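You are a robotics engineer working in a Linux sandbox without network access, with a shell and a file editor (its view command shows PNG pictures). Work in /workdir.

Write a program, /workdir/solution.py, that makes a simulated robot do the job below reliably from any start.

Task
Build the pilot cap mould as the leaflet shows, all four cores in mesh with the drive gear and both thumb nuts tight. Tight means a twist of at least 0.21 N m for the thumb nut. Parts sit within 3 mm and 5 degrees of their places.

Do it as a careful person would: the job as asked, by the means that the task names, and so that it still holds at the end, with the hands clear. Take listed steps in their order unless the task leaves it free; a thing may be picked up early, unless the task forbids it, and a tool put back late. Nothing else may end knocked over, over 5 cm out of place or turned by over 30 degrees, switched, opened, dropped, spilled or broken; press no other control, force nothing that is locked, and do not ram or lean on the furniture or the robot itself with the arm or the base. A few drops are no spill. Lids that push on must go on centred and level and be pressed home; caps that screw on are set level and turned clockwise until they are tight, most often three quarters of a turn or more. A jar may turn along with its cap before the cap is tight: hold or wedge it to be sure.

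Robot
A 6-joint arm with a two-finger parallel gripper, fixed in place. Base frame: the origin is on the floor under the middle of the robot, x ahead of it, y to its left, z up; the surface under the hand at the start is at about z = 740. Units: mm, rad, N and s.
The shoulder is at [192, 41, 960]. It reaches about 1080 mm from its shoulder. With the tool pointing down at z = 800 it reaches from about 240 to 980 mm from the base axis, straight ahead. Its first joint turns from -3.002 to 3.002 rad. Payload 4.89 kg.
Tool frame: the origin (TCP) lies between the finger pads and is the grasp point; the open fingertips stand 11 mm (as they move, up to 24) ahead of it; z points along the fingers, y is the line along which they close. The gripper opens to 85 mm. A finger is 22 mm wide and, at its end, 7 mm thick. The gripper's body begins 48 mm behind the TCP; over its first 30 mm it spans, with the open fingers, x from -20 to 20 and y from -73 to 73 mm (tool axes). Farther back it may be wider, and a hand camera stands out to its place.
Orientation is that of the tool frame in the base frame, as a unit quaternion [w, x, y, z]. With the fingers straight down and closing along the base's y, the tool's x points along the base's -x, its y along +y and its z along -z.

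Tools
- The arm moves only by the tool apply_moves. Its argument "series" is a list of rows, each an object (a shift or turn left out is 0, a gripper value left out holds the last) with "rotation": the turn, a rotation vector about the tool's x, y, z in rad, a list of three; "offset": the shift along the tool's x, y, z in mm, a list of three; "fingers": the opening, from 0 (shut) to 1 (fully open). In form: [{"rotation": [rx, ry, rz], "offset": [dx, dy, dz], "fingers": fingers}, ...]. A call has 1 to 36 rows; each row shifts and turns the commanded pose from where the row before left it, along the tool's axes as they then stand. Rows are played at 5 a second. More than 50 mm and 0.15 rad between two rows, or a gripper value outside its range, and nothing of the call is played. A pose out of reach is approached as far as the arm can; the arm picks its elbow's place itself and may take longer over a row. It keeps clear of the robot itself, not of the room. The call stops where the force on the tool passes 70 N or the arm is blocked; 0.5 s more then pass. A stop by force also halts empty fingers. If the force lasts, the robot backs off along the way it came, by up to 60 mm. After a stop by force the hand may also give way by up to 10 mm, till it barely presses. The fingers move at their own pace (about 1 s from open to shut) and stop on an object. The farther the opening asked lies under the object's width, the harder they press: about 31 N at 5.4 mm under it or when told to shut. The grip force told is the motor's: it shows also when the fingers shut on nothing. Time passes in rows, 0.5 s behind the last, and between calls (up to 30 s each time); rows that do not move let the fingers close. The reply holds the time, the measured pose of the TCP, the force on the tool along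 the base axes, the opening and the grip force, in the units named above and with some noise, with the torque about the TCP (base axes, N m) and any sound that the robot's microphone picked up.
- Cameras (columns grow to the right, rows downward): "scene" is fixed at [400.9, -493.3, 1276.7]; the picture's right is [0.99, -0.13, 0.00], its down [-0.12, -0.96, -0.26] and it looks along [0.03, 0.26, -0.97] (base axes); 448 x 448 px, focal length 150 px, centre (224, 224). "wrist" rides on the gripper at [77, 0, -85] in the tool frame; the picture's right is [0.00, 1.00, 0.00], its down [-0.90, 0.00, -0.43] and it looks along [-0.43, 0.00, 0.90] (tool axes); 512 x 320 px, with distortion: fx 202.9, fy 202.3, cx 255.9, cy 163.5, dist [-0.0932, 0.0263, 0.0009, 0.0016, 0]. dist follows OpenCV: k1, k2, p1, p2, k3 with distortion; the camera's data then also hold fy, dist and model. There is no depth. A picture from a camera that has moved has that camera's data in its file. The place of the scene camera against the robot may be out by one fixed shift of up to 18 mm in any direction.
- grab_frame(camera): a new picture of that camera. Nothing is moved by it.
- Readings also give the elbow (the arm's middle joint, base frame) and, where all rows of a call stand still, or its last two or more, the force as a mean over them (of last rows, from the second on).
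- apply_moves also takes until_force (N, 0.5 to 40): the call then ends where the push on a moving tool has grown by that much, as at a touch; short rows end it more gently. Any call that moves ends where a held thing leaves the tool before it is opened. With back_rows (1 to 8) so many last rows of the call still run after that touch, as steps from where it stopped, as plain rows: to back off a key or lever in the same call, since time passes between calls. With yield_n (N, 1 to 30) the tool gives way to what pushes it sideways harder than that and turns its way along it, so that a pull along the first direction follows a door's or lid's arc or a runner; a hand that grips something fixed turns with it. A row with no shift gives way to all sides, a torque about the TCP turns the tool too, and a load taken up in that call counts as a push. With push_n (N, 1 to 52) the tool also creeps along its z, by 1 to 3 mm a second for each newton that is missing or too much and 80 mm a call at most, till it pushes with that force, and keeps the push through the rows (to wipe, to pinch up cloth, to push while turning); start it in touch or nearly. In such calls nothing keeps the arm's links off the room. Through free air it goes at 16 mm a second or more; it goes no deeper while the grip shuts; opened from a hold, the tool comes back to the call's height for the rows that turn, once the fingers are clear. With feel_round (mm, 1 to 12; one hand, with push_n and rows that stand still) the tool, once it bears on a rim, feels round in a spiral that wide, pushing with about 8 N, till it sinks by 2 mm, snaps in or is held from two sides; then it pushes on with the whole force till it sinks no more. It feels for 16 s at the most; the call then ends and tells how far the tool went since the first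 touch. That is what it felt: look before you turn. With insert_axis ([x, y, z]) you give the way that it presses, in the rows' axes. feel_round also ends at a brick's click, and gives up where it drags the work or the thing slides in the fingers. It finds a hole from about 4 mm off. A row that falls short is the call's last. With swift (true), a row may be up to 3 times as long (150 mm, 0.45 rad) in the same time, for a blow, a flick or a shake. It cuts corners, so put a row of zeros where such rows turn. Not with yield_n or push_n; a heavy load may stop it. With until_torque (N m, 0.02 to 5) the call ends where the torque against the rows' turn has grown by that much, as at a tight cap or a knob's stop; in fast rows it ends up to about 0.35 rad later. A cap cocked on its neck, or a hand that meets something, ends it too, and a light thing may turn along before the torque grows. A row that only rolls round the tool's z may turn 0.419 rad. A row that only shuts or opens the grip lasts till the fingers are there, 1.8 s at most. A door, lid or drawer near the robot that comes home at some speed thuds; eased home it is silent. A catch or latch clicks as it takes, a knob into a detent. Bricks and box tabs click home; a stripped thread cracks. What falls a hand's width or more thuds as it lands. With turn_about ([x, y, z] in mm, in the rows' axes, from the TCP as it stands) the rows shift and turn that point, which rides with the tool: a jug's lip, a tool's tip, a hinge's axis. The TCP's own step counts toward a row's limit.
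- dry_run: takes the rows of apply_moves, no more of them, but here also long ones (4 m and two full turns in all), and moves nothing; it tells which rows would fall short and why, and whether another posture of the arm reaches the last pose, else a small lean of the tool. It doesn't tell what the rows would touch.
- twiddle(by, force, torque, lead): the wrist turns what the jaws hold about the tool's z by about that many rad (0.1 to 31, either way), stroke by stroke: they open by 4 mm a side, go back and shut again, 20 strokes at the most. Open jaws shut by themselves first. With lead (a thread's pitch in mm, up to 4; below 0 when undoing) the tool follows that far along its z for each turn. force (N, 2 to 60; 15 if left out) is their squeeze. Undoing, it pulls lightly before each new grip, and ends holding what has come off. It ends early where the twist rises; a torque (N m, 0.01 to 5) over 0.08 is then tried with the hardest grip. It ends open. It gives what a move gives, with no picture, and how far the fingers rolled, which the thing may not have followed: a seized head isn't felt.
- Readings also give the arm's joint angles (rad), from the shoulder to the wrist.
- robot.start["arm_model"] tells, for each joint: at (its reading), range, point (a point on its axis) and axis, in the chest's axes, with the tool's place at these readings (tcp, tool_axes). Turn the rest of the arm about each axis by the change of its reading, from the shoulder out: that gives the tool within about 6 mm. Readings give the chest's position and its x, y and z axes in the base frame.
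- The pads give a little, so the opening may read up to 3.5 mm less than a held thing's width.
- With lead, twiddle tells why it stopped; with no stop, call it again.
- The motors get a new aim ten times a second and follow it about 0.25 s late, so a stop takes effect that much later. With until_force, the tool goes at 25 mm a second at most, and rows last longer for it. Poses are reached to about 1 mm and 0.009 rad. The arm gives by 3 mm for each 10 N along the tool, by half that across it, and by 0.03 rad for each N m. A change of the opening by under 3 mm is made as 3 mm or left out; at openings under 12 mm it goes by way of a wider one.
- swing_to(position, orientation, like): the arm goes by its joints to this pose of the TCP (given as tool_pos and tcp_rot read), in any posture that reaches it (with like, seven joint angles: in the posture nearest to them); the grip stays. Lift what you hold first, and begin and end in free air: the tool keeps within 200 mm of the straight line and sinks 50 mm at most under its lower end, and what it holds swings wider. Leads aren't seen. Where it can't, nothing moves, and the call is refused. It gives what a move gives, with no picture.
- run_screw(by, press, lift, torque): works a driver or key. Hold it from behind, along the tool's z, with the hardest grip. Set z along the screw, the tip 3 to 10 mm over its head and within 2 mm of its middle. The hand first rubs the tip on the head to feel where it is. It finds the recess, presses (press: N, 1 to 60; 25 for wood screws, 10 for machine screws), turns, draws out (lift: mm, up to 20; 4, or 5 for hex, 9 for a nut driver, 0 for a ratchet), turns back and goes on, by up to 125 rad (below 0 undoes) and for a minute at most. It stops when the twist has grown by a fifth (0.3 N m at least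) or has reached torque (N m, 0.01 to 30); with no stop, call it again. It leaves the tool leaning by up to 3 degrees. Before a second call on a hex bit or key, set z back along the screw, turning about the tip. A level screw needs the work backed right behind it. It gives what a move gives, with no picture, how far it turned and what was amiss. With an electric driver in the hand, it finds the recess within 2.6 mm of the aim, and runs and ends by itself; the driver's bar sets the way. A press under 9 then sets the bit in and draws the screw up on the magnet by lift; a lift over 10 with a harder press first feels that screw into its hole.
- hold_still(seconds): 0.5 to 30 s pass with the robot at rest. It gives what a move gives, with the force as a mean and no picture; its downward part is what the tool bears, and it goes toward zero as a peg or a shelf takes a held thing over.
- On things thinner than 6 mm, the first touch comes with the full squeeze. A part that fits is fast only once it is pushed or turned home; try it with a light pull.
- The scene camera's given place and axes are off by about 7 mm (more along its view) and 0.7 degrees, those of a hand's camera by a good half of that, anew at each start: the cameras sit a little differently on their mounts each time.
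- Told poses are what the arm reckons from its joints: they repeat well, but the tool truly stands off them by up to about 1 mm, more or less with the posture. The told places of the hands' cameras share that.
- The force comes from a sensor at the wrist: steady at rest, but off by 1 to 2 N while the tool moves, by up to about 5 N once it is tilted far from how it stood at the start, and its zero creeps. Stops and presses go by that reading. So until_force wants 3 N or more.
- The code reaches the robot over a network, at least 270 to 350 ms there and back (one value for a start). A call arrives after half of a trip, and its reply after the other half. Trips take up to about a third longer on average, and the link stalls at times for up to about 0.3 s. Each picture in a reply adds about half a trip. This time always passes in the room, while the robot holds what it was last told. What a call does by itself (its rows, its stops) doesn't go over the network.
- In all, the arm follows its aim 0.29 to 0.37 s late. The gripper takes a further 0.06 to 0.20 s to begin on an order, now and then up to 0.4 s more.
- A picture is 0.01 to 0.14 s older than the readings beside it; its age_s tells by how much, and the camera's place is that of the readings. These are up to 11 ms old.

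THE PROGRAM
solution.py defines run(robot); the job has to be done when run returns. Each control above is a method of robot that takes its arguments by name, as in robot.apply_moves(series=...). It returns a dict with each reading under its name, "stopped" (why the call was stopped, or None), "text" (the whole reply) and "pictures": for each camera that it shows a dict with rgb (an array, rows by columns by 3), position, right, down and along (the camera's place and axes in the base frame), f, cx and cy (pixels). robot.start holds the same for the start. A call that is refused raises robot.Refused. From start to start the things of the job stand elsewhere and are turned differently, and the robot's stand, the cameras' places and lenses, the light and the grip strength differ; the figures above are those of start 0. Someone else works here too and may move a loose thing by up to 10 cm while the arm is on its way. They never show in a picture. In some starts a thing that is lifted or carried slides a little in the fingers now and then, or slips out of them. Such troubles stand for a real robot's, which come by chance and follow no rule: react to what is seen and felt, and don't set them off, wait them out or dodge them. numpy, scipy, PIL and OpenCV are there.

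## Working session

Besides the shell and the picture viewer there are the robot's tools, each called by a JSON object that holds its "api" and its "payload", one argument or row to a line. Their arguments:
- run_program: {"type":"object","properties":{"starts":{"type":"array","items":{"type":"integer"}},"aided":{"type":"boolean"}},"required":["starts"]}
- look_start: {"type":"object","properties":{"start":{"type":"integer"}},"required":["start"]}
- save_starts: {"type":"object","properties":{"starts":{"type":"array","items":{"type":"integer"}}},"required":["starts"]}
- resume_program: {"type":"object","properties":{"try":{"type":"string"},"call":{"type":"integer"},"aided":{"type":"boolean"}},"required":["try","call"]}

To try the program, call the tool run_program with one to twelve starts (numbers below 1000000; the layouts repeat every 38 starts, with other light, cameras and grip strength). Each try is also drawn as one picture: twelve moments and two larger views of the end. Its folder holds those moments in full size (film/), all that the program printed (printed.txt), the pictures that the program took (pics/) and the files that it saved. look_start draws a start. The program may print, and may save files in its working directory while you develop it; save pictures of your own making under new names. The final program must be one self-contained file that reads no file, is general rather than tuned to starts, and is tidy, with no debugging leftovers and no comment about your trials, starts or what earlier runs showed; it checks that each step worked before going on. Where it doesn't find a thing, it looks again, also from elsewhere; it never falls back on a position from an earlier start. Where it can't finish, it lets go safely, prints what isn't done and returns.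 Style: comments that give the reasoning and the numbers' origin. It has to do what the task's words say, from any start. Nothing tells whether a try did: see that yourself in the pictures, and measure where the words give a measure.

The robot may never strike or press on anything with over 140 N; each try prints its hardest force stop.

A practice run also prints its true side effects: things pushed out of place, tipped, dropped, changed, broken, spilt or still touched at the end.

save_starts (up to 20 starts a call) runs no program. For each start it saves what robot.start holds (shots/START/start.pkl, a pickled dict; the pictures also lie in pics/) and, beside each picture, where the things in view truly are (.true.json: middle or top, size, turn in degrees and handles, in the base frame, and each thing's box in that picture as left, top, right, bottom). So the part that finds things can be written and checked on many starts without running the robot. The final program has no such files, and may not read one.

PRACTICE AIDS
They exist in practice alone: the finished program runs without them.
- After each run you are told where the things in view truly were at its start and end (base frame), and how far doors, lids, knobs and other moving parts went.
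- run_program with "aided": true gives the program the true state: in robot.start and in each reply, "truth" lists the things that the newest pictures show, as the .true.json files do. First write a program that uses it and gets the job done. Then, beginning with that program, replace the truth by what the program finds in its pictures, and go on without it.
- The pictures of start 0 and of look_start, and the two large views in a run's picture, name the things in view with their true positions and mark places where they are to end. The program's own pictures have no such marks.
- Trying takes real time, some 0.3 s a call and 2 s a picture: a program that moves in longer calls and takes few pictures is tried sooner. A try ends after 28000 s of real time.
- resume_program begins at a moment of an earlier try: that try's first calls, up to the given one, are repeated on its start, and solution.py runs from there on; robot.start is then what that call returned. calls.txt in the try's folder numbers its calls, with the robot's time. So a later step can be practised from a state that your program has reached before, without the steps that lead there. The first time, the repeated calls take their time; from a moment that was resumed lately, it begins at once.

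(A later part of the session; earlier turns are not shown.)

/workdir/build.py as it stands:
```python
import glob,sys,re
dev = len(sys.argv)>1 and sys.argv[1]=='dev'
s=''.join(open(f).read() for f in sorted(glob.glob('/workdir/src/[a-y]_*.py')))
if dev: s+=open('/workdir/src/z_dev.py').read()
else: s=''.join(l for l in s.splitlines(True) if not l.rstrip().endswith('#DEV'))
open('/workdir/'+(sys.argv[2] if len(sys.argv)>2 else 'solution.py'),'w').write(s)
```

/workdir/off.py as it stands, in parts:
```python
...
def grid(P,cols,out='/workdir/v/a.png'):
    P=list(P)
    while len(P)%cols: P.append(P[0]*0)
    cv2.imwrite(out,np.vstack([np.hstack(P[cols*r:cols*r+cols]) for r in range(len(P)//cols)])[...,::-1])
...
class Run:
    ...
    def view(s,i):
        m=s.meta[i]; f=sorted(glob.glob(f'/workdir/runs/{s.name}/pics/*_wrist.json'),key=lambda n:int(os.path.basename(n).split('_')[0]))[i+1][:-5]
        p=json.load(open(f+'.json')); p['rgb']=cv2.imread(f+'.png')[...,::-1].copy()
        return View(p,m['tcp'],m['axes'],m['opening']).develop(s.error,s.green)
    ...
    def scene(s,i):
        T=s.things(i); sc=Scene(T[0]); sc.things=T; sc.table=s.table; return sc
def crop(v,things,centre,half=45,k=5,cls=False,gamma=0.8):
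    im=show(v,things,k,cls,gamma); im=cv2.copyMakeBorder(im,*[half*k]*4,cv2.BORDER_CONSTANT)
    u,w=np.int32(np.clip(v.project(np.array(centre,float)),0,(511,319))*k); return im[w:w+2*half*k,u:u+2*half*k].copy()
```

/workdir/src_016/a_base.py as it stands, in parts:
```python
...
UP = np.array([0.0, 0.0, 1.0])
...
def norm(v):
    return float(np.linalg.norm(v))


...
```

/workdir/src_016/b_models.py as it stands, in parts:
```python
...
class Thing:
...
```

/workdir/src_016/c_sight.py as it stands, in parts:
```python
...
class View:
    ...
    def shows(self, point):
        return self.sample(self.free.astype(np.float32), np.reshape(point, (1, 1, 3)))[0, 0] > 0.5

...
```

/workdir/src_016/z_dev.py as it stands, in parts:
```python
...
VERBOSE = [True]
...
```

{"api": "run_program", "payload": {
  "starts": [22,24,25,26,28,30,32,33,34,35,36,49],
  "aided": true
}}

```text
start 22: the program ran to its end; ended at 1545 s after 541 calls; force stops 0; side effects: none; picture: runs/016_start22/film.png
truly, at the start (base frame, mm): bronze bush middle [609.0, 187.0, 754.0], turned 100.0 degrees; geared core middle [850.0, -3.0, 780.0], turned 42.0 degrees; bronze bush middle [436.0, -227.0, 754.0], turned -144.0 degrees; geared core middle [515.0, -33.0, 780.0], turned -174.0 degrees; bronze bush middle [752.0, 184.0, 754.0], turned 97.0 degrees; geared core middle [446.0, 68.0, 780.0], turned -169.0 degrees; bronze bush middle [340.0, -115.0, 754.0], turned 10.0 degrees; geared core middle [468.0, 178.0, 780.0], turned 30.0 degrees; drive gear middle [734.0, -222.0, 753.0], turned -123.0 degrees; guide pillar middle [633.0, -25.0, 796.0], turned -90.0 degrees; black spacer middle [706.0, -357.0, 759.0], turned 15.0 degrees; guide pillar middle [697.0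, -25.0, 796.0], turned -90.0 degrees; black spacer middle [576.0, -577.0, 759.0], turned 100.0 degrees; stripper plate middle [759.0, -653.0, 776.0], turned -23.0 degrees; thumb nut middle [327.0, -342.0, 748.0], turned -92.0 degrees
truly, at the end (base frame, mm): geared core middle [534.0, -220.0, 793.0], turned 43.0 degrees; geared core middle [595.0, -219.0, 793.0], turned -171.0 degrees; geared core middle [595.0, -280.0, 793.0], turned 147.0 degrees; geared core middle [534.0, -280.0, 793.0], turned 103.0 degrees; guide pillar middle [613.0, -168.0, 798.0], turned -120.0 degrees; black spacer middle [565.0, -168.0, 787.0], turned 96.0 degrees; guide pillar middle [517.0, -332.0, 798.0], turned -140.0 degrees; stripper plate middle [564.0, -251.0, 824.0], turned -90.0 degrees; thumb nut middle [565.0, -168.0, 823.0], turned -105.0 degrees; thumb nut middle [565.0, -332.0, 823.0], turned 20.0 degrees; leaflet middle [906.0, -273.0, 873.0], turned -86.0 degrees; plate rest middle [717.0, -595.0, 749.0], turned -92.0 degrees; core holder middle [665.0, 35.0, 754.0], turned -90.0 degrees
The mould is built and both thumb nuts are tight.

start 24: the program ran to its end; ended at 1010 s after 420 calls; force stops 0; side effects: none; picture: runs/016_start24/film.png
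truly, at the start (base frame, mm): bronze bush middle [492.0, -36.0, 754.0], turned 52.0 degrees; geared core middle [868.0, 28.0, 780.0], turned -121.0 degrees; bronze bush middle [781.0, -128.0, 754.0], turned 133.0 degrees; geared core middle [643.0, 57.0, 780.0], turned 9.0 degrees; bronze bush middle [776.0, -438.0, 754.0], turned -113.0 degrees; geared core middle [767.0, -270.0, 780.0], turned 26.0 degrees; bronze bush middle [480.0, -360.0, 754.0], turned 60.0 degrees; geared core middle [586.0, -275.0, 788.0], turned 0.0 degrees; drive gear middle [499.0, -612.0, 753.0], turned -125.0 degrees; guide pillar middle [598.0, -182.0, 796.0], turned -87.0 degrees; black spacer middle [372.0, -684.0, 759.0], turned 162.0 degrees; guide pillar middle [662.0, -178.0, 796.0], turned -87.0 degrees; stripper plate middle [652.0, -767.0, 771.0], turned 74.0 degrees; thumb nut middle [573.0, -722.0, 748.0], turned 43.0 degrees; thumb nut middle [500.0, -686.0, 748.0], turned 148.0 degrees; core holder middle [626.0, -120.0, 754.0], turned -87.0 degrees
truly, at the end (base frame, mm): bronze bush middle [585.0, -430.0, 763.0], turned -39.0 degrees; geared core middle [584.0, -370.0, 793.0], turned -131.0 degrees; bronze bush middle [584.0, -370.0, 763.0], turned 73.0 degrees; geared core middle [645.0, -430.0, 793.0], turned 1.0 degrees; geared core middle [645.0, -369.0, 793.0], turned 44.0 degrees; bronze bush middle [645.0, -370.0, 763.0], turned 12.0 degrees; geared core middle [586.0, -275.0, 788.0], turned 0.0 degrees; drive gear middle [615.0, -400.0, 790.0], turned -122.0 degrees; guide pillar middle [598.0, -182.0, 796.0], turned -87.0 degrees; black spacer middle [372.0, -684.0, 759.0], turned 162.0 degrees; guide pillar middle [662.0, -178.0, 796.0], turned -87.0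 degrees; stripper plate middle [366.0, -476.0, 758.0], turned -155.0 degrees; core holder middle [626.0, -120.0, 754.0], turned -87.0 degrees; leaflet middle [965.0, -320.0, 873.0], turned -97.0 degrees
Stopped: no loose core was found. Not built in: 1 core, 2 pillar, 2 spacer, 1 plate, 2 nut.

start 25: the program ran to its end; ended at 1527 s after 509 calls; force stops 0; side effects: none; picture: runs/016_start25/film.png
truly, at the start (base frame, mm): bronze bush middle [532.0, 152.0, 754.0], turned -131.0 degrees; geared core middle [371.0, 66.0, 780.0], turned 179.0 degrees; bronze bush middle [520.0, 98.0, 754.0], turned 167.0 degrees; geared core middle [815.0, -56.0, 780.0], turned -8.0 degrees; bronze bush middle [453.0, -149.0, 754.0], turned -96.0 degrees; geared core middle [749.0, -172.0, 780.0], turned -43.0 degrees; bronze bush middle [966.0, 26.0, 754.0], turned 26.0 degrees; geared core middle [585.0, 13.0, 780.0], turned -16.0 degrees; drive gear middle [454.0, -255.0, 753.0], turned 177.0 degrees; guide pillar middle [661.0, -23.0, 796.0], turned -91.0 degrees; black spacer middle [737.0, -295.0, 759.0], turned 134.0 degrees; guide pillar middle [724.0, -24.0, 796.0], turned -91.0 degrees; black spacer middle [786.0, -343.0, 759.0], turned 17.0 degrees; stripper plate middle [576.0, -652.0, 758.0], turned 39.0 degrees; thumb nut middle [604.0, -453.0, 748.0], turned -164.0 degrees; thumb nut middle [731.0, -414.0, 748.0], turned -149.0 degrees
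truly, at the end (base frame, mm): geared core middle [585.0, -281.0, 793.0], turned -21.0 degrees; geared core middle [585.0, -219.0, 793.0], turned -161.0 degrees; geared core middle [645.0, -219.0, 793.0], turned -39.0 degrees; geared core middle [645.0, -280.0, 793.0], turned -4.0 degrees; guide pillar middle [663.0, -168.0, 798.0], turned -121.0 degrees; guide pillar middle [567.0, -332.0, 798.0], turned -141.0 degrees; stripper plate middle [615.0, -250.0, 824.0], turned -90.0 degrees; thumb nut middle [615.0, -332.0, 823.0], turned 171.0 degrees; thumb nut middle [615.0, -168.0, 823.0], turned 107.0 degrees; plate rest middle [736.0, -538.0, 749.0], turned -84.0 degrees; leaflet middle [952.0, -356.0, 873.0], turned -87.0 degrees; core holder middle [694.0, 37.0, 754.0], turned -91.0 degrees
The mould is built and both thumb nuts are tight.

start 26: the program ran to its end; ended at 1399 s after 516 calls; force stops 0; side effects: none; picture: runs/016_start26/film.png
truly, at the start (base frame, mm): bronze bush middle [555.0, 43.0, 754.0], turned 144.0 degrees; geared core middle [783.0, -2.0, 780.0], turned -45.0 degrees; bronze bush middle [704.0, -223.0, 754.0], turned 175.0 degrees; geared core middle [591.0, -184.0, 788.0], turned -133.0 degrees; bronze bush middle [428.0, 52.0, 754.0], turned -169.0 degrees; geared core middle [693.0, 156.0, 780.0], turned -41.0 degrees; bronze bush middle [700.0, -351.0, 754.0], turned 165.0 degrees; geared core middle [465.0, -87.0, 780.0], turned -113.0 degrees; drive gear middle [429.0, -319.0, 753.0], turned -36.0 degrees; guide pillar middle [633.0, -75.0, 796.0], turned -90.0 degrees; black spacer middle [479.0, -738.0, 759.0], turned 63.0 degrees; guide pillar middle [697.0, -75.0, 796.0], turned -90.0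 degrees; black spacer middle [501.0, -504.0, 759.0], turned -28.0 degrees; stripper plate middle [659.0, -599.0, 776.0], turned -175.0 degrees; thumb nut middle [439.0, -410.0, 748.0], turned -45.0 degrees; core holder middle [665.0, -15.0, 754.0], turned -90.0 degrees
truly, at the end (base frame, mm): geared core middle [595.0, -330.0, 793.0], turned -45.0 degrees; geared core middle [591.0, -184.0, 788.0], turned -133.0 degrees; geared core middle [535.0, -269.0, 793.0], turned -51.0 degrees; geared core middle [595.0, -269.0, 793.0], turned -137.0 degrees; drive gear middle [565.0, -300.0, 790.0], turned -35.0 degrees; guide pillar middle [633.0, -75.0, 796.0], turned -90.0 degrees; black spacer middle [479.0, -738.0, 759.0], turned 63.0 degrees; guide pillar middle [697.0, -75.0, 796.0], turned -90.0 degrees; black spacer middle [501.0, -504.0, 759.0], turned -28.0 degrees; stripper plate middle [441.0, 221.0, 758.0], turned -75.0 degrees; thumb nut middle [439.0, -410.0, 748.0], turned -45.0 degrees; plate rest middle [712.0, -646.0, 749.0], turned -94.0 degrees
Stopped: no loose core was found. Not built in: 1 core, 2 pillar, 2 spacer, 1 plate, 2 nut.

start 28: the program ran to its end; ended at 1550 s after 532 calls; force stops 0; side effects: none; picture: runs/016_start28/film.png
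truly, at the start (base frame, mm): bronze bush middle [537.0, 243.0, 754.0], turned -104.0 degrees; geared core middle [737.0, 153.0, 783.0], turned 156.0 degrees; bronze bush middle [770.0, -55.0, 754.0], turned 98.0 degrees; geared core middle [406.0, 125.0, 780.0], turned -177.0 degrees; bronze bush middle [804.0, 188.0, 754.0], turned -131.0 degrees; geared core middle [706.0, -132.0, 780.0], turned 91.0 degrees; bronze bush middle [479.0, -1.0, 754.0], turned -132.0 degrees; geared core middle [545.0, 138.0, 780.0], turned -88.0 degrees; drive gear middle [418.0, -198.0, 753.0], turned 5.0 degrees; guide pillar middle [633.0, 25.0, 796.0], turned -90.0 degrees; black spacer middle [550.0, -377.0, 759.0], turned 8.0 degrees; guide pillar middle [697.0, 25.0, 796.0], turned -90.0 degrees; black spacer middle [451.0, -386.0, 759.0], turned -50.0 degrees; stripper plate middle [628.0, -599.0, 773.0], turned -163.0 degrees; thumb nut middle [724.0, -241.0, 748.0], turned -39.0 degrees; thumb nut middle [420.0, -495.0, 748.0], turned 128.0 degrees
truly, at the end (base frame, mm): geared core middle [535.0, -230.0, 793.0], turned 179.0 degrees; geared core middle [534.0, -169.0, 793.0], turned 163.0 degrees; geared core middle [596.0, -170.0, 793.0], turned 102.0 degrees; geared core middle [595.0, -230.0, 793.0], turned -112.0 degrees; guide pillar middle [613.0, -118.0, 798.0], turned -120.0 degrees; guide pillar middle [517.0, -282.0, 798.0], turned -140.0 degrees; stripper plate middle [565.0, -200.0, 824.0], turned 90.0 degrees; thumb nut middle [565.0, -118.0, 823.0], turned 6.0 degrees; thumb nut middle [565.0, -282.0, 823.0], turned 106.0 degrees; plate rest middle [661.0, -507.0, 749.0], turned -83.0 degrees; core holder middle [665.0, 85.0, 754.0], turned -90.0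 degrees; leaflet middle [910.0, -106.0, 873.0], turned -87.0 degrees
The mould is built and both thumb nuts are tight.

start 30: the program ran to its end; ended at 3064 s after 671 calls; force stops 0; side effects: none; picture: runs/016_start30/film.png
truly, at the start (base frame, mm): bronze bush middle [429.0, 148.0, 754.0], turned -148.0 degrees; geared core middle [816.0, 46.0, 780.0], turned -156.0 degrees; bronze bush middle [413.0, -67.0, 754.0], turned -132.0 degrees; geared core middle [541.0, -25.0, 780.0], turned -70.0 degrees; bronze bush middle [416.0, -145.0, 754.0], turned 161.0 degrees; geared core middle [763.0, -96.0, 780.0], turned -171.0 degrees; bronze bush middle [555.0, 216.0, 754.0], turned 159.0 degrees; geared core middle [559.0, 91.0, 780.0], turned -84.0 degrees; drive gear middle [354.0, -271.0, 753.0], turned 169.0 degrees; guide pillar middle [636.0, 31.0, 796.0], turned -91.0 degrees; black spacer middle [721.0, -225.0, 759.0], turned -112.0 degrees; guide pillar middle [700.0, 30.0, 796.0], turned -91.0 degrees; black spacer middle [539.0, -464.0, 759.0], turned -88.0 degrees; stripper plate middle [691.0, -551.0, 776.0], turned -57.0 degrees; thumb nut middle [475.0, -506.0, 748.0], turned -5.0 degrees; thumb nut middle [715.0, -318.0, 748.0], turned 62.0 degrees
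truly, at the end (base frame, mm): geared core middle [534.0, -170.0, 793.0], turned -161.0 degrees; geared core middle [595.0, -170.0, 793.0], turned -72.0 degrees; geared core middle [534.0, -231.0, 793.0], turned -131.0 degrees; geared core middle [595.0, -231.0, 793.0], turned -88.0 degrees; guide pillar middle [517.0, -282.0, 798.0], turned -141.0 degrees; stripper plate middle [565.0, -200.0, 824.0], turned -90.0 degrees; thumb nut middle [565.0, -282.0, 823.0], turned -19.0 degrees; thumb nut middle [565.0, -118.0, 823.0], turned 5.0 degrees; plate rest middle [682.0, -481.0, 749.0], turned -72.0 degrees; leaflet middle [920.0, -226.0, 873.0], turned -92.0 degrees; core holder middle [668.0, 90.0, 754.0], turned -91.0 degrees
The mould is built and both thumb nuts are tight.

start 32: the program ran to its end; ended at 1450 s after 480 calls; force stops 0; side effects: none; picture: runs/016_start32/film.png
truly, at the start (base frame, mm): bronze bush middle [792.0, 27.0, 754.0], turned 7.0 degrees; geared core middle [481.0, 36.0, 780.0], turned -22.0 degrees; bronze bush middle [441.0, -222.0, 754.0], turned -136.0 degrees; geared core middle [748.0, -386.0, 780.0], turned -91.0 degrees; bronze bush middle [377.0, -208.0, 754.0], turned -45.0 degrees; geared core middle [771.0, -107.0, 780.0], turned -80.0 degrees; bronze bush middle [508.0, -94.0, 754.0], turned 15.0 degrees; geared core middle [469.0, 141.0, 780.0], turned 86.0 degrees; drive gear middle [423.0, -291.0, 753.0], turned -84.0 degrees; guide pillar middle [580.0, -149.0, 796.0], turned -100.0 degrees; black spacer middle [421.0, -465.0, 759.0], turned -1.0 degrees; guide pillar middle [643.0, -160.0, 796.0], turned -100.0 degrees; black spacer middle [512.0, -553.0, 759.0], turned -65.0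 degrees; stripper plate middle [679.0, -783.0, 773.0], turned 90.0 degrees; thumb nut middle [744.0, -471.0, 748.0], turned -160.0 degrees; thumb nut middle [565.0, -568.0, 748.0], turned -104.0 degrees
truly, at the end (base frame, mm): geared core middle [534.0, -320.0, 793.0], turned -85.0 degrees; geared core middle [595.0, -320.0, 793.0], turned 29.0 degrees; geared core middle [595.0, -380.0, 793.0], turned -64.0 degrees; geared core middle [534.0, -380.0, 793.0], turned 22.0 degrees; guide pillar middle [613.0, -268.0, 798.0], turned -120.0 degrees; guide pillar middle [517.0, -432.0, 798.0], turned -60.0 degrees; stripper plate middle [564.0, -350.0, 824.0], turned -90.0 degrees; thumb nut middle [565.0, -268.0, 823.0], turned 160.0 degrees; thumb nut middle [565.0, -432.0, 823.0], turned -128.0 degrees; plate rest middle [670.0, -688.0, 749.0], turned -79.0 degrees; core holder middle [622.0, -95.0, 754.0], turned -100.0 degrees; leaflet middle [919.0, -429.0, 873.0], turned -93.0 degrees
The mould is built and both thumb nuts are tight.

start 33: the program ran to its end; ended at 1595 s after 531 calls; force stops 0; side effects: none; picture: runs/016_start33/film.png
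truly, at the start (base frame, mm): bronze bush middle [852.0, -107.0, 754.0], turned -28.0 degrees; geared core middle [633.0, -26.0, 780.0], turned 144.0 degrees; bronze bush middle [964.0, 142.0, 754.0], turned 137.0 degrees; geared core middle [556.0, -15.0, 780.0], turned 18.0 degrees; bronze bush middle [732.0, 209.0, 754.0], turned -59.0 degrees; geared core middle [848.0, -197.0, 780.0], turned 74.0 degrees; bronze bush middle [714.0, 49.0, 754.0], turned 106.0 degrees; geared core middle [631.0, 88.0, 780.0], turned -89.0 degrees; drive gear middle [763.0, -453.0, 753.0], turned -30.0 degrees; guide pillar middle [783.0, -25.0, 796.0], turned -90.0 degrees; black spacer middle [841.0, -298.0, 759.0], turned 114.0 degrees; guide pillar middle [847.0, -25.0, 796.0], turned -90.0 degrees; black spacer middle [685.0, -603.0, 759.0], turned -12.0 degrees; stripper plate middle [884.0, -633.0, 776.0], turned -85.0 degrees; thumb nut middle [580.0, -572.0, 748.0], turned -88.0 degrees; thumb nut middle [876.0, -443.0, 748.0], turned -5.0 degrees
truly, at the end (base frame, mm): geared core middle [745.0, -280.0, 793.0], turned 155.0 degrees; geared core middle [685.0, -219.0, 793.0], turned 28.0 degrees; geared core middle [745.0, -219.0, 793.0], turned 173.0 degrees; geared core middle [684.0, -280.0, 793.0], turned -92.0 degrees; guide pillar middle [763.0, -168.0, 798.0], turned -110.0 degrees; guide pillar middle [667.0, -332.0, 798.0], turned 0.0 degrees; stripper plate middle [714.0, -249.0, 824.0], turned 90.0 degrees; thumb nut middle [715.0, -168.0, 823.0], turned -105.0 degrees; thumb nut middle [715.0, -332.0, 823.0], turned -30.0 degrees; leaflet middle [1000.0, -193.0, 873.0], turned -93.0 degrees; plate rest middle [906.0, -568.0, 749.0], turned -111.0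 degrees; core holder middle [815.0, 35.0, 754.0], turned -90.0 degrees
The mould is built and both thumb nuts are tight.

start 34: the program ran to its end; ended at 1549 s after 513 calls; force stops 0; side effects: none; picture: runs/016_start34/film.png
truly, at the start (base frame, mm): bronze bush middle [744.0, -189.0, 754.0], turned 0.0 degrees; geared core middle [535.0, -258.0, 780.0], turned -16.0 degrees; bronze bush middle [953.0, -76.0, 754.0], turned -39.0 degrees; geared core middle [502.0, -57.0, 780.0], turned -107.0 degrees; bronze bush middle [831.0, -202.0, 754.0], turned 0.0 degrees; geared core middle [489.0, -162.0, 780.0], turned 86.0 degrees; bronze bush middle [853.0, -118.0, 754.0], turned 163.0 degrees; geared core middle [791.0, -303.0, 780.0], turned 50.0 degrees; drive gear middle [548.0, -472.0, 753.0], turned 92.0 degrees; guide pillar middle [693.0, -74.0, 796.0], turned -103.0 degrees; black spacer middle [784.0, -393.0, 759.0], turned -15.0 degrees; guide pillar middle [755.0, -88.0, 796.0], turned -103.0 degrees; black spacer middle [841.0, -483.0, 759.0], turned -96.0 degrees; stripper plate middle [775.0, -698.0, 776.0], turned 44.0 degrees; thumb nut middle [461.0, -477.0, 748.0], turned 180.0 degrees; thumb nut middle [607.0, -581.0, 748.0], turned -136.0 degrees
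truly, at the end (base frame, mm): geared core middle [696.0, -380.0, 793.0], turned 93.0 degrees; geared core middle [635.0, -380.0, 793.0], turned -107.0 degrees; geared core middle [634.0, -319.0, 793.0], turned -64.0 degrees; geared core middle [695.0, -319.0, 793.0], turned -21.0 degrees; guide pillar middle [713.0, -268.0, 798.0], turned -123.0 degrees; guide pillar middle [617.0, -432.0, 798.0], turned 138.0 degrees; stripper plate middle [665.0, -350.0, 824.0], turned -90.0 degrees; thumb nut middle [665.0, -432.0, 823.0], turned 151.0 degrees; thumb nut middle [665.0, -268.0, 823.0], turned -152.0 degrees; plate rest middle [737.0, -699.0, 749.0], turned -58.0 degrees; leaflet middle [1015.0, -340.0, 873.0], turned -84.0 degrees; core holder middle [737.0, -22.0, 754.0], turned -103.0 degrees
The mould is built and both thumb nuts are tight.

start 35: the program ran to its end; ended at 1586 s after 548 calls; force stops 0; side effects: none; picture: runs/016_start35/film.png
truly, at the start (base frame, mm): bronze bush middle [614.0, -70.0, 754.0], turned 101.0 degrees; geared core middle [599.0, 192.0, 780.0], turned -74.0 degrees; bronze bush middle [395.0, 99.0, 754.0], turned -23.0 degrees; geared core middle [849.0, 176.0, 780.0], turned -107.0 degrees; bronze bush middle [446.0, -167.0, 754.0], turned 3.0 degrees; geared core middle [797.0, -70.0, 780.0], turned 79.0 degrees; bronze bush middle [472.0, -35.0, 754.0], turned -123.0 degrees; geared core middle [820.0, 63.0, 780.0], turned -159.0 degrees; drive gear middle [684.0, -456.0, 753.0], turned 82.0 degrees; guide pillar middle [683.0, -25.0, 796.0], turned -90.0 degrees; black spacer middle [476.0, -304.0, 759.0], turned 26.0 degrees; guide pillar middle [747.0, -25.0, 796.0], turned -90.0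 degrees; black spacer middle [773.0, -278.0, 759.0], turned -89.0 degrees; stripper plate middle [823.0, -660.0, 774.0], turned 117.0 degrees; thumb nut middle [468.0, -534.0, 748.0], turned -149.0 degrees; thumb nut middle [494.0, -230.0, 748.0], turned -169.0 degrees
truly, at the end (base frame, mm): geared core middle [584.0, -220.0, 793.0], turned -88.0 degrees; geared core middle [584.0, -280.0, 793.0], turned -104.0 degrees; geared core middle [645.0, -219.0, 793.0], turned 85.0 degrees; geared core middle [645.0, -280.0, 793.0], turned -162.0 degrees; guide pillar middle [663.0, -168.0, 798.0], turned -40.0 degrees; black spacer middle [615.0, -168.0, 787.0], turned 117.0 degrees; guide pillar middle [567.0, -332.0, 798.0], turned -140.0 degrees; stripper plate middle [614.0, -250.0, 824.0], turned -90.0 degrees; thumb nut middle [615.0, -168.0, 823.0], turned 123.0 degrees; thumb nut middle [615.0, -332.0, 823.0], turned 147.0 degrees; leaflet middle [958.0, -215.0, 873.0], turned -85.0 degrees; plate rest middle [825.0, -568.0, 749.0], turned -108.0 degrees; core holder middle [715.0, 35.0, 754.0], turned -90.0 degrees
The mould is built and both thumb nuts are tight.

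start 36: the program ran to its end; ended at 1854 s after 748 calls; force stops 0; side effects: pm nut0 on the floor; picture: runs/016_start36/film.png
truly, at the start (base frame, mm): bronze bush middle [460.0, 91.0, 754.0], turned -109.0 degrees; geared core middle [424.0, 181.0, 780.0], turned -146.0 degrees; bronze bush middle [823.0, -70.0, 754.0], turned 69.0 degrees; geared core middle [578.0, 273.0, 780.0], turned 11.0 degrees; bronze bush middle [588.0, 76.0, 754.0], turned 20.0 degrees; geared core middle [550.0, -78.0, 788.0], turned -126.0 degrees; bronze bush middle [425.0, -53.0, 754.0], turned 125.0 degrees; geared core middle [593.0, 173.0, 780.0], turned 155.0 degrees; drive gear middle [584.0, -548.0, 753.0], turned -24.0 degrees; guide pillar middle [685.0, -15.0, 796.0], turned -88.0 degrees; black spacer middle [757.0, -256.0, 759.0], turned -123.0 degrees; guide pillar middle [749.0, -13.0, 796.0], turned -88.0 degrees; black spacer middle [467.0, -350.0, 759.0], turned 3.0 degrees; stripper plate middle [826.0, -575.0, 776.0], turned 60.0 degrees; thumb nut middle [483.0, -496.0, 748.0], turned 45.0 degrees; thumb nut middle [550.0, -410.0, 748.0], turned 26.0 degrees
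truly, at the end (base frame, mm): geared core middle [645.0, -230.0, 793.0], turned 167.0 degrees; geared core middle [585.0, -169.0, 793.0], turned -10.0 degrees; geared core middle [585.0, -230.0, 793.0], turned 75.0 degrees; geared core middle [645.0, -169.0, 793.0], turned 134.0 degrees; guide pillar middle [663.0, -118.0, 798.0], turned -108.0 degrees; black spacer middle [616.0, -118.0, 787.0], turned -51.0 degrees; stripper plate middle [614.0, -200.0, 824.0], turned -90.0 degrees; thumb nut middle [615.0, -118.0, 823.0], turned 102.0 degrees; core holder middle [714.0, 46.0, 754.0], turned -88.0 degrees
Stopped: no loose nut was found. Not built in: 1 nut.

start 49: the program ran to its end; ended at 1481 s after 492 calls; force stops 0; side effects: none; picture: runs/016_start49/film.png
truly, at the start (base frame, mm): bronze bush middle [419.0, -115.0, 754.0], turned 68.0 degrees; geared core middle [609.0, 113.0, 780.0], turned 37.0 degrees; bronze bush middle [458.0, -211.0, 754.0], turned -144.0 degrees; geared core middle [718.0, 251.0, 780.0], turned 116.0 degrees; bronze bush middle [710.0, -183.0, 754.0], turned 118.0 degrees; geared core middle [561.0, 19.0, 780.0], turned -98.0 degrees; bronze bush middle [362.0, -21.0, 754.0], turned -21.0 degrees; geared core middle [840.0, 80.0, 780.0], turned -70.0 degrees; drive gear middle [415.0, -297.0, 753.0], turned 126.0 degrees; guide pillar middle [702.0, 26.0, 796.0], turned -82.0 degrees; black spacer middle [798.0, -182.0, 759.0], turned 79.0 degrees; guide pillar middle [765.0, 35.0, 796.0], turned -82.0 degrees; black spacer middle [677.0, -410.0, 759.0], turned 70.0 degrees; stripper plate middle [670.0, -610.0, 774.0], turned -65.0 degrees; thumb nut middle [798.0, -428.0, 748.0], turned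 -137.0 degrees; thumb nut middle [784.0, -275.0, 748.0], turned 80.0 degrees
truly, at the end (base frame, mm): geared core middle [645.0, -230.0, 793.0], turned 38.0 degrees; geared core middle [585.0, -230.0, 793.0], turned 96.0 degrees; geared core middle [645.0, -169.0, 793.0], turned -101.0 degrees; geared core middle [585.0, -170.0, 793.0], turned -70.0 degrees; guide pillar middle [663.0, -118.0, 798.0], turned -102.0 degrees; guide pillar middle [567.0, -282.0, 798.0], turned -42.0 degrees; stripper plate middle [615.0, -200.0, 824.0], turned 90.0 degrees; thumb nut middle [615.0, -282.0, 823.0], turned 62.0 degrees; thumb nut middle [615.0, -118.0, 823.0], turned 123.0 degrees; plate rest middle [677.0, -525.0, 749.0], turned -97.0 degrees; leaflet middle [965.0, -256.0, 873.0], turned -96.0 degrees; core holder middle [725.0, 90.0, 754.0], turned -82.0 degrees
The mould is built and both thumb nuts are tight.
```

```bash
cd /workdir; python3 brief.py 016_start{22,24,25,26,28,30,32,33,34,35,36,49} | cut -c1-420; grep -n "explain\|^plain\|refit core\|search" runs/016_start24/log.txt | grep "5[789][0-9]\.[0-9]* *-2[678][0-9]\|search" | head -20
```

```text
016_start22 Pbu✓ Pbu~✓ Pbu~✓ Pbu/11 put Pbu✓ Pge~✓ Pco✓ Pco~✓ Pco✓ Pco DROPPED:core Pco✓ Ppi✓ Ppi DROPPED:pillar Ppi✓ Psp✓ Psp✓ Ppl/11✓ Pnu✓ Pnu✓ cpu 98
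016_start24 Pbu✓ Pbu~✓ Pbu✓ Pbu✓ Pge✓ Pco✓ Pco✓ Pco✓ search:core Ppl/11 put i i i i cpu 132
016_start25 Pbu~✓ Pbu~✓ Pbu~✓ Pbu~✓ Pge~✓ Pco~✓ Pco~✓ Pco~✓ Pco/11 put Pco✓ Ppi✓ Ppi✓ Psp~✓ Psp~✓ Ppl✓ Pnu✓ Pnu✓ cpu 72
016_start26 Pbu✓ Pbu✓ Pbu~✓ Pbu~✓ Pge~✓ Pco✓ i Pco✓ Pco✓ search:core Ppl put CH CH CH CH CH CH i i i i CH i CH i i i CH i i CH i i i i i i i CH CH i CH CH CH i CH i CH i i CH CH i CH cpu 403
016_start28 Pbu✓ Pbu✓ Pbu✓ Pbu~~✓ Pge~✓ Pco✓ Pco✓ Pco✓ Pco~ k~ k~ k~ k~ k~ k~ put Pco~✓ Ppi~✓ Ppi~✓ Psp✓ Psp✓ Ppl✓ Pnu✓ Pnu✓ cpu 64
016_start30 Pbu~~✓ Pbu~✓ Pbu✓ Pbu~✓ Pge~✓ Pco~✓ Pco DROPPED:core Pco✓ Pco DROPPED:core Pco DROPPED:core Pco✓ Pco/74 put Pco/52 put Pco~✓ Ppi✓ Ppi✓ Psp~✓ Psp✓ Ppl✓ Pnu✓ EVENT:take_out Pnu put Pnu✓ EVENT:take_out Pnu put Pnu✓ Pnu✓ cpu 146
016_start32 Pbu✓ Pbu~✓ Pbu~✓ Pbu~✓ Pge✓ Pco✓ Pco✓ Pco✓ Pco✓ Ppi✓ Ppi✓ Psp✓ Psp✓ Ppl/29✓ Pnu✓ Pnu✓ cpu 73
016_start33 Pbu~✓ Pbu~✓ Pbu✓ Pbu~✓ Pge✓ Pco~✓ Pco~✓ Pco✓ Pco✓ Ppi✓ Ppi✓ Psp i Psp~✓ Psp~✓ Ppl/37~✓ Pnu DROPPED:nut Pnu✓ Pnu/11 put Pnu✓ cpu 88
016_start34 Pbu✓ Pbu✓ Pbu✓ Pbu✓ Pge✓ Pco DROPPED:core Pco✓ Pco~✓ Pco~✓ Pco✓ Ppi✓ Ppi✓ Psp✓ Psp/11 put Psp✓ Ppl/20✓ Pnu✓ Pnu✓ cpu 78
016_start35 Pbu~✓ Pbu~✓ Pbu~✓ Pbu~✓ Pge✓ Pco✓ Pco✓ Pco✓ Pco~✓ Ppi✓ Ppi✓ Psp✓ Psp✓ Ppl/29~~✓ CH CH CH Pnu i Pnu✓ i CH Pnu/11 i search:nut Pnu✓ cpu 93
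016_start36 Pbu~✓ Pbu DROPPED:bush ✗ EVENT:take_out Pbu~✓ Pbu~✓ Pbu~✓ Pge~✓ Pco~✓ Pco~✓ Pco✓ search:core Pco~✓ Ppi✓ Ppi✓ Psp~✓ Psp~✓ Ppl/11✓ Pnu DROPPED:nut CH Pnu DROPPED:nut Pnu/123 put Pnu/46 put Pnu✓ search:nut cpu 139
016_start49 Pbu~✓ Pbu~✓ Pbu✓ Pbu/11 put Pbu~✓ Pge~✓ Pco✓ Pco✓ Pco✓ Pco✓ Ppi✓ Ppi✓ Psp✓ Psp~✓ Ppl✓ Pnu✓ Pnu✓ cpu 77
90:plain [ 591. -272.  820.] core [ 586. -275.  746.] 0.0 sup 0.11 0.68 1934 0.06 
94:plain [ 591. -272.  788.] core [ 586. -275.  746.] 0.0 sup 0.11 0.68 1934 0.06 
107:explain [ 591. -272.  820.] core [ 586. -275.  746.] 0.0 sup 0.11 0.68 1934 0.06 
113:explain [ 591. -272.  788.] core [ 586. -275.  746.] 0.0 sup 0.11 0.68 1934 0.06 
146:plain [ 573. -275.  820.] core [ 589. -274.  746.] 0.0 sup 0.18 0.75 1221 0.07 
147:plain [ 570. -266.  788.] core [ 597. -273.  740.] 0.0 sup 0.21 0.76 1123 0.14 
151:explain [ 573. -275.  820.] core [ 589. -274.  746.] 0.0 sup 0.18 0.75 1221 0.07 
152:explain [ 570. -266.  788.] core [ 597. -273.  740.] 0.0 sup 0.21 0.76 1123 0.14 
486:search core
539:plain [ 591. -272.  820.] core [ 586. -275.  746.] 0.0 sup 0.11 0.69 1927 0.04 
543:plain [ 594. -272.  788.] core [ 586. -275.  746.] 0.0 sup 0.11 0.68 1928 0.04 
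545:plain [ 573. -284.  846.] core [ 586. -275.  746.] 0.0 sup 0.11 0.68 1906 0.06 
553:explain [ 591. -272.  820.] core [ 586. -275.  746.] 0.0 sup 0.11 0.69 1927 0.04 
559:explain [ 594. -272.  788.] core [ 586. -275.  746.] 0.0 sup 0.11 0.68 1928 0.04 
562:explain [ 573. -284.  846.] core [ 586. -275.  746.] 0.0 sup 0.11 0.68 1906 0.06 
641:plain [ 588. -269.  820.] core [ 588. -274.  740.] 0.0 sup 0.09 0.58 2092 0.09 
654:explain [ 588. -269.  820.] core [ 588. -274.  740.] 0.0 sup 0.09 0.58 2092 0.09 
781:plain [ 591. -272.  788.] core [ 586. -275.  746.] 0.0 sup 0.15 0.72 1942 0.03 
782:plain [ 588. -272.  820.] core [ 587. -275.  746.] 0.0 sup 0.15 0.72 1939 0.03 
789:explain [ 591. -272.  788.] core [ 586. -275.  746.] 0.0 sup 0.15 0.72 1942 0.03 
```

```bash
cd /workdir; python3 - <<'E'
from off import *
VERBOSE[0]=False
P=[]
for run,c in (('016_start24',(586,-275,788.)),('016_start26',(591,-184,788.))):
    R=Run(run); c=np.array(c); sc=R.scene(26)
    I=sorted([i for i in range(len(R.meta)) if R.meta[i]['held'] is None and i<70 and R.view(i).shows(c)],key=lambda i:norm(R.view(i).eye-c))[:5]; print(I)
    t=Thing('core',c-40*UP)
    V=[R.view(i) for i in I]
    P+=[crop(v,[sc.mould,t],c,55,3) for v in V]+[crop(v,[],c,55,3,cls=True) for v in V]
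grid(P,5)
E
```

```text
[22, 23, 27, 26, 21]
[56, 32, 23, 57, 22]
```

View /workdir/v/a.png

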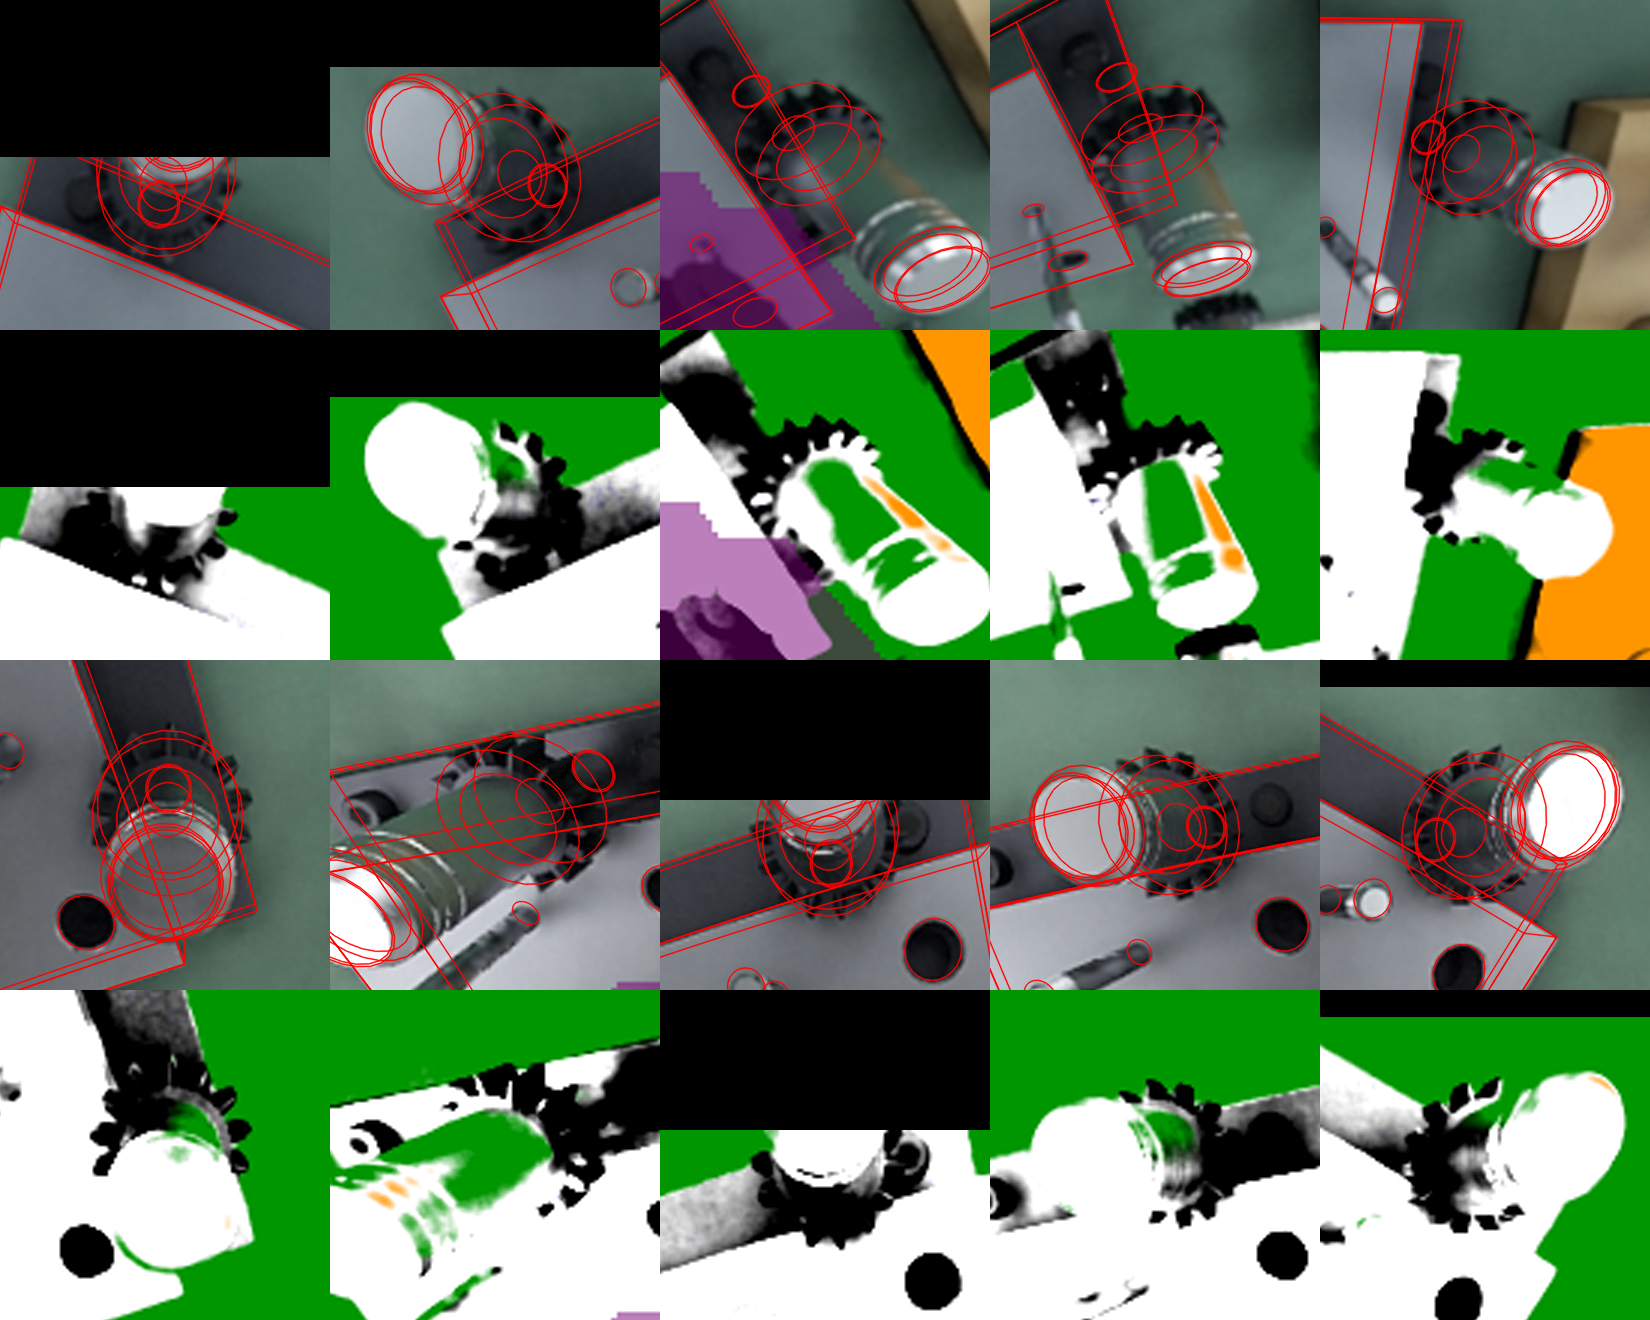

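```bash
cd /workdir; grep -n "nut touches\|twiddle\|undo\|seated nut\|EVENT\|pick nut" runs/016_start30/log.txt | cut -c1-190; echo; grep -n -A400 "^seated plate" runs/016_start36/log.txt | grep -v "   route\|   pic\|refit rest\|refit leaf\|^[0-9]*-plain\|^[0-9]*-explain\|   free" | grep -v "   at" | cut -c1-170 | head -50
```

```text
1065:pick nut cost 0 w 28 50 swing 0.0 tilt 0 ERR [-0.6 -1.9  0. ] t0
1081:   nut touches [1.1 0.4 7.4]
1083:   twiddle 16.005 None
1085:   twiddle 16.005 None
1087:   twiddle 11.537 None
1089:   twiddle 16.005 None
1091:   twiddle 12.881 None
1097:seated nut True -0.5 [0.0, -0.9, 2.0] ERR [-0.9 -1.4  0. ] t0
1099:EVENT take_out nut -0.4853024694139094
1100:pick nut cost 2 w 28 50 swing 0.0 tilt 0 ERR [-0.9 -1.4 -0.5] t0
1108:   undo -16.005 None
1110:   undo -16.005 None
1112:   undo -10.123 it has come off its thread and is still held
1138:pick nut cost 0 w 28 50 swing 0.0 tilt 0 ERR [-0.3 -1.2  0.2] t0
1154:   nut touches [1.3 0.4 7.8]
1156:   twiddle 16.005 None
1158:   twiddle 16.005 None
1160:   twiddle 14.661 None
1162:   twiddle 9.303 None
1164:   twiddle 15.708 None
1170:seated nut True -0.7 [-1.1, -1.3, 1.9] ERR [-0.9 -1.4  0. ] t0
1172:EVENT take_out nut -0.6853024694139549
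1173:pick nut cost 2 w 28 50 swing 0.0 tilt 0 ERR [-0.9 -1.4 -0.7] t0
1181:   undo -16.005 None
1183:   undo -14.486 None
1185:   undo -9.425 it has come off its thread and is still held
1207:pick nut cost 0 w 28 50 swing 0.0 tilt 0 ERR [-1.  -1.3  0.2] t0
1223:   nut touches [0.7 0.9 8.3]
1225:   twiddle 16.005 None
1227:   twiddle 16.005 None
1229:   twiddle 15.254 None
1231:   twiddle 16.005 None
1233:   twiddle 4.014 the twist at the wrist rose to the torque asked for
1239:seated nut True -0.6 [-0.1, -0.8, 2.9] ERR [-0.9 -1.4  0. ] t0
1252:pick nut cost 0 w 28 50 swing 0.0 tilt 0 ERR [-0.2 -1.5  0. ] t0
1268:   nut touches [1.5 0.3 7.3]
1270:   twiddle 16.005 None
1272:   twiddle 16.005 None
1274:   twiddle 10.542 the twist at the wrist rose to the torque asked for
1280:seated nut True -0.4 [-0.9, -1.7, 1.3] ERR [-1.1 -1.4  0. ] t0

913:seated plate True -1.0 [-0.5, 0.8, 0.9] ERR [0.7 1.7 0.5] t0
925-large rest [ 765. -527.  740.] 0.93
928-inspect nut [ 550. -408.  748.]
936-   refit nut [ 482.2 -494.1  748. ] tilt 0.0 by [-0.6 -0.   0. ] sup 0.85 area 924 ERR [-0.8  1.9  0. ] t0
938-   refit nut [ 550.2 -408.3  748. ] tilt 0.0 by [-0.3  0.1  0. ] sup 0.92 area 1771 ERR [0.2 1.7 0. ] t0
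939-   reconsider nut 0.0 [ 550. -408.  748.] [('nut', 0.0, 0.88), ('nut', 3.14, 0.71)] 
940-   collar 0.2 0.44
941-pick nut cost 0 w 28 50 swing 0.0 tilt 0 ERR [0.2 1.7 0. ] t0
946-   last look [ 1.1 -0.8  0. ] 0.85 0.9 1090 ERR [1.2 0.9 0. ] t0
951-   NOTE ['heard: thud']
953-DROPPED nut [ 550. -408.  876.] stopped in row 5: the held thing left the tool; the commanded pose is now the measured one
966-   refit nut [ 482.4 -494.6  748. ] tilt 0.0 by [ 0.2 -0.6  0. ] sup 0.87 area 1872 ERR [-0.6  1.4  0. ] t0
968-   reconsider nut 0.0 [ 514. -530.  748.] [('nut', 3.14, 0.69), ('nut', 0.0, 0.66)] CHANGED
970-   collar 3.9 1.97
971-inspect nut [ 482. -495.  748.]
979-   refit nut [ 483.  -494.2  748. ] tilt 0.0 by [0.6 0.4 0. ] sup 0.92 area 1760 ERR [-0.   1.8  0. ] t0
981-   refit nut [ 514.6 -532.3  748.2] tilt 180.0 by [0.9 0.8 0. ] sup 0.88 area 1211 ERR [0.6 0.7 0.2] t180
982-   reconsider nut 0.0 [ 483. -494.  748.] [('nut', 0.0, 0.88), ('nut', 3.14, 0.72)] 
983-   collar -0.1 0.46
984-pick nut cost 0 w 28 50 swing 0.0 tilt 0 ERR [-0.   1.8  0. ] t0
989-   last look [ 0.6 -0.9  0. ] 0.86 0.9 1097 ERR [0.6 0.9 0. ] t0
996-   NOTE ['heard: thud']
998-DROPPED nut [ 598. -256.  876.] stopped in row 7: the held thing left the tool; the commanded pose is now the measured one
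999-   NOTE ['heard: thud, thud']
1002-   NOTE ['heard: thud, thud']
1049-large leaflet [ 966. -220.  740.] 0.71
1050-large holder [715.  47. 740.] 0.96
1051-large rest [ 763. -527.  740.] 0.92
1057-stock 
1058-   mould [ 615. -198.  782.] t0 ERR none 
1059-   bush [ 645. -168.  763.] t0 ERR [-0.3  0.7  0. ] t0 
1060-   bush [ 645. -228.  763.] t0 ERR [-0.3  1.6  0. ] t0 
1061-   bush [ 585. -168.  763.] t0 ERR [-0.4  0.7  0. ] t0 
1062-   bush [ 585. -228.  763.] t0 ERR [-0.4  1.6  0. ] t0 
1063-   gear [ 615. -198.  790.] t0 ERR [-0.3  1.7  0. ] t0 
1064-   core [ 645. -168.  793.] t0 ERR [-0.3  0.7  0. ] t0 
1065-   core [ 645. -228.  793.] t0 ERR [-0.3  1.6  0. ] t0 
1066-   core [ 585. -168.  793.] t0 ERR [-0.4  0.7  0. ] t0 
1067-   core [ 585. -228.  793.] t0 ERR [-0.4  1.6  0. ] t0 
1068-   pillar [ 663. -116.  798.] t0 ERR [-0.3  1.6  0. ] t0 
1069-   pillar [ 567. -280.  798.] t0 ERR [-0.4  1.7  0. ] t0 
1070-   spacer [ 615. -116.  787.] t0 ERR [-1.3  1.7  0.1] t0 
1071-   spacer [ 615. -280.  787.] t0 ERR [-0.4  0.7  0.1] t0 
1072-   plate [ 615. -198.  825.] t0 ERR [0.7 1.7 0.5] t0 
1073-   leaflet [ 968. -220.  874.] t0 ERR [1.1 0.4 0.5] t0 
1074-   holder [715.  47. 754.] t0 ERR [1.3 0.7 0. ] t0 
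1075-   rest [ 763. -527.  749.] t0 ERR [-2.4  1.   0. ] t0 
1076-   nut [ 514. -532.  748.] t0 ERR [-0.2  1.3  0. ] t180
1077-inspect nut [ 514. -532.  748.]
1085-   refit nut [ 513.5 -530.6  748. ] tilt 0.0 by [-0.3  1.1  0. ] sup 0.84 area 1783 ERR [-0.5  2.4  0. ] t180
```

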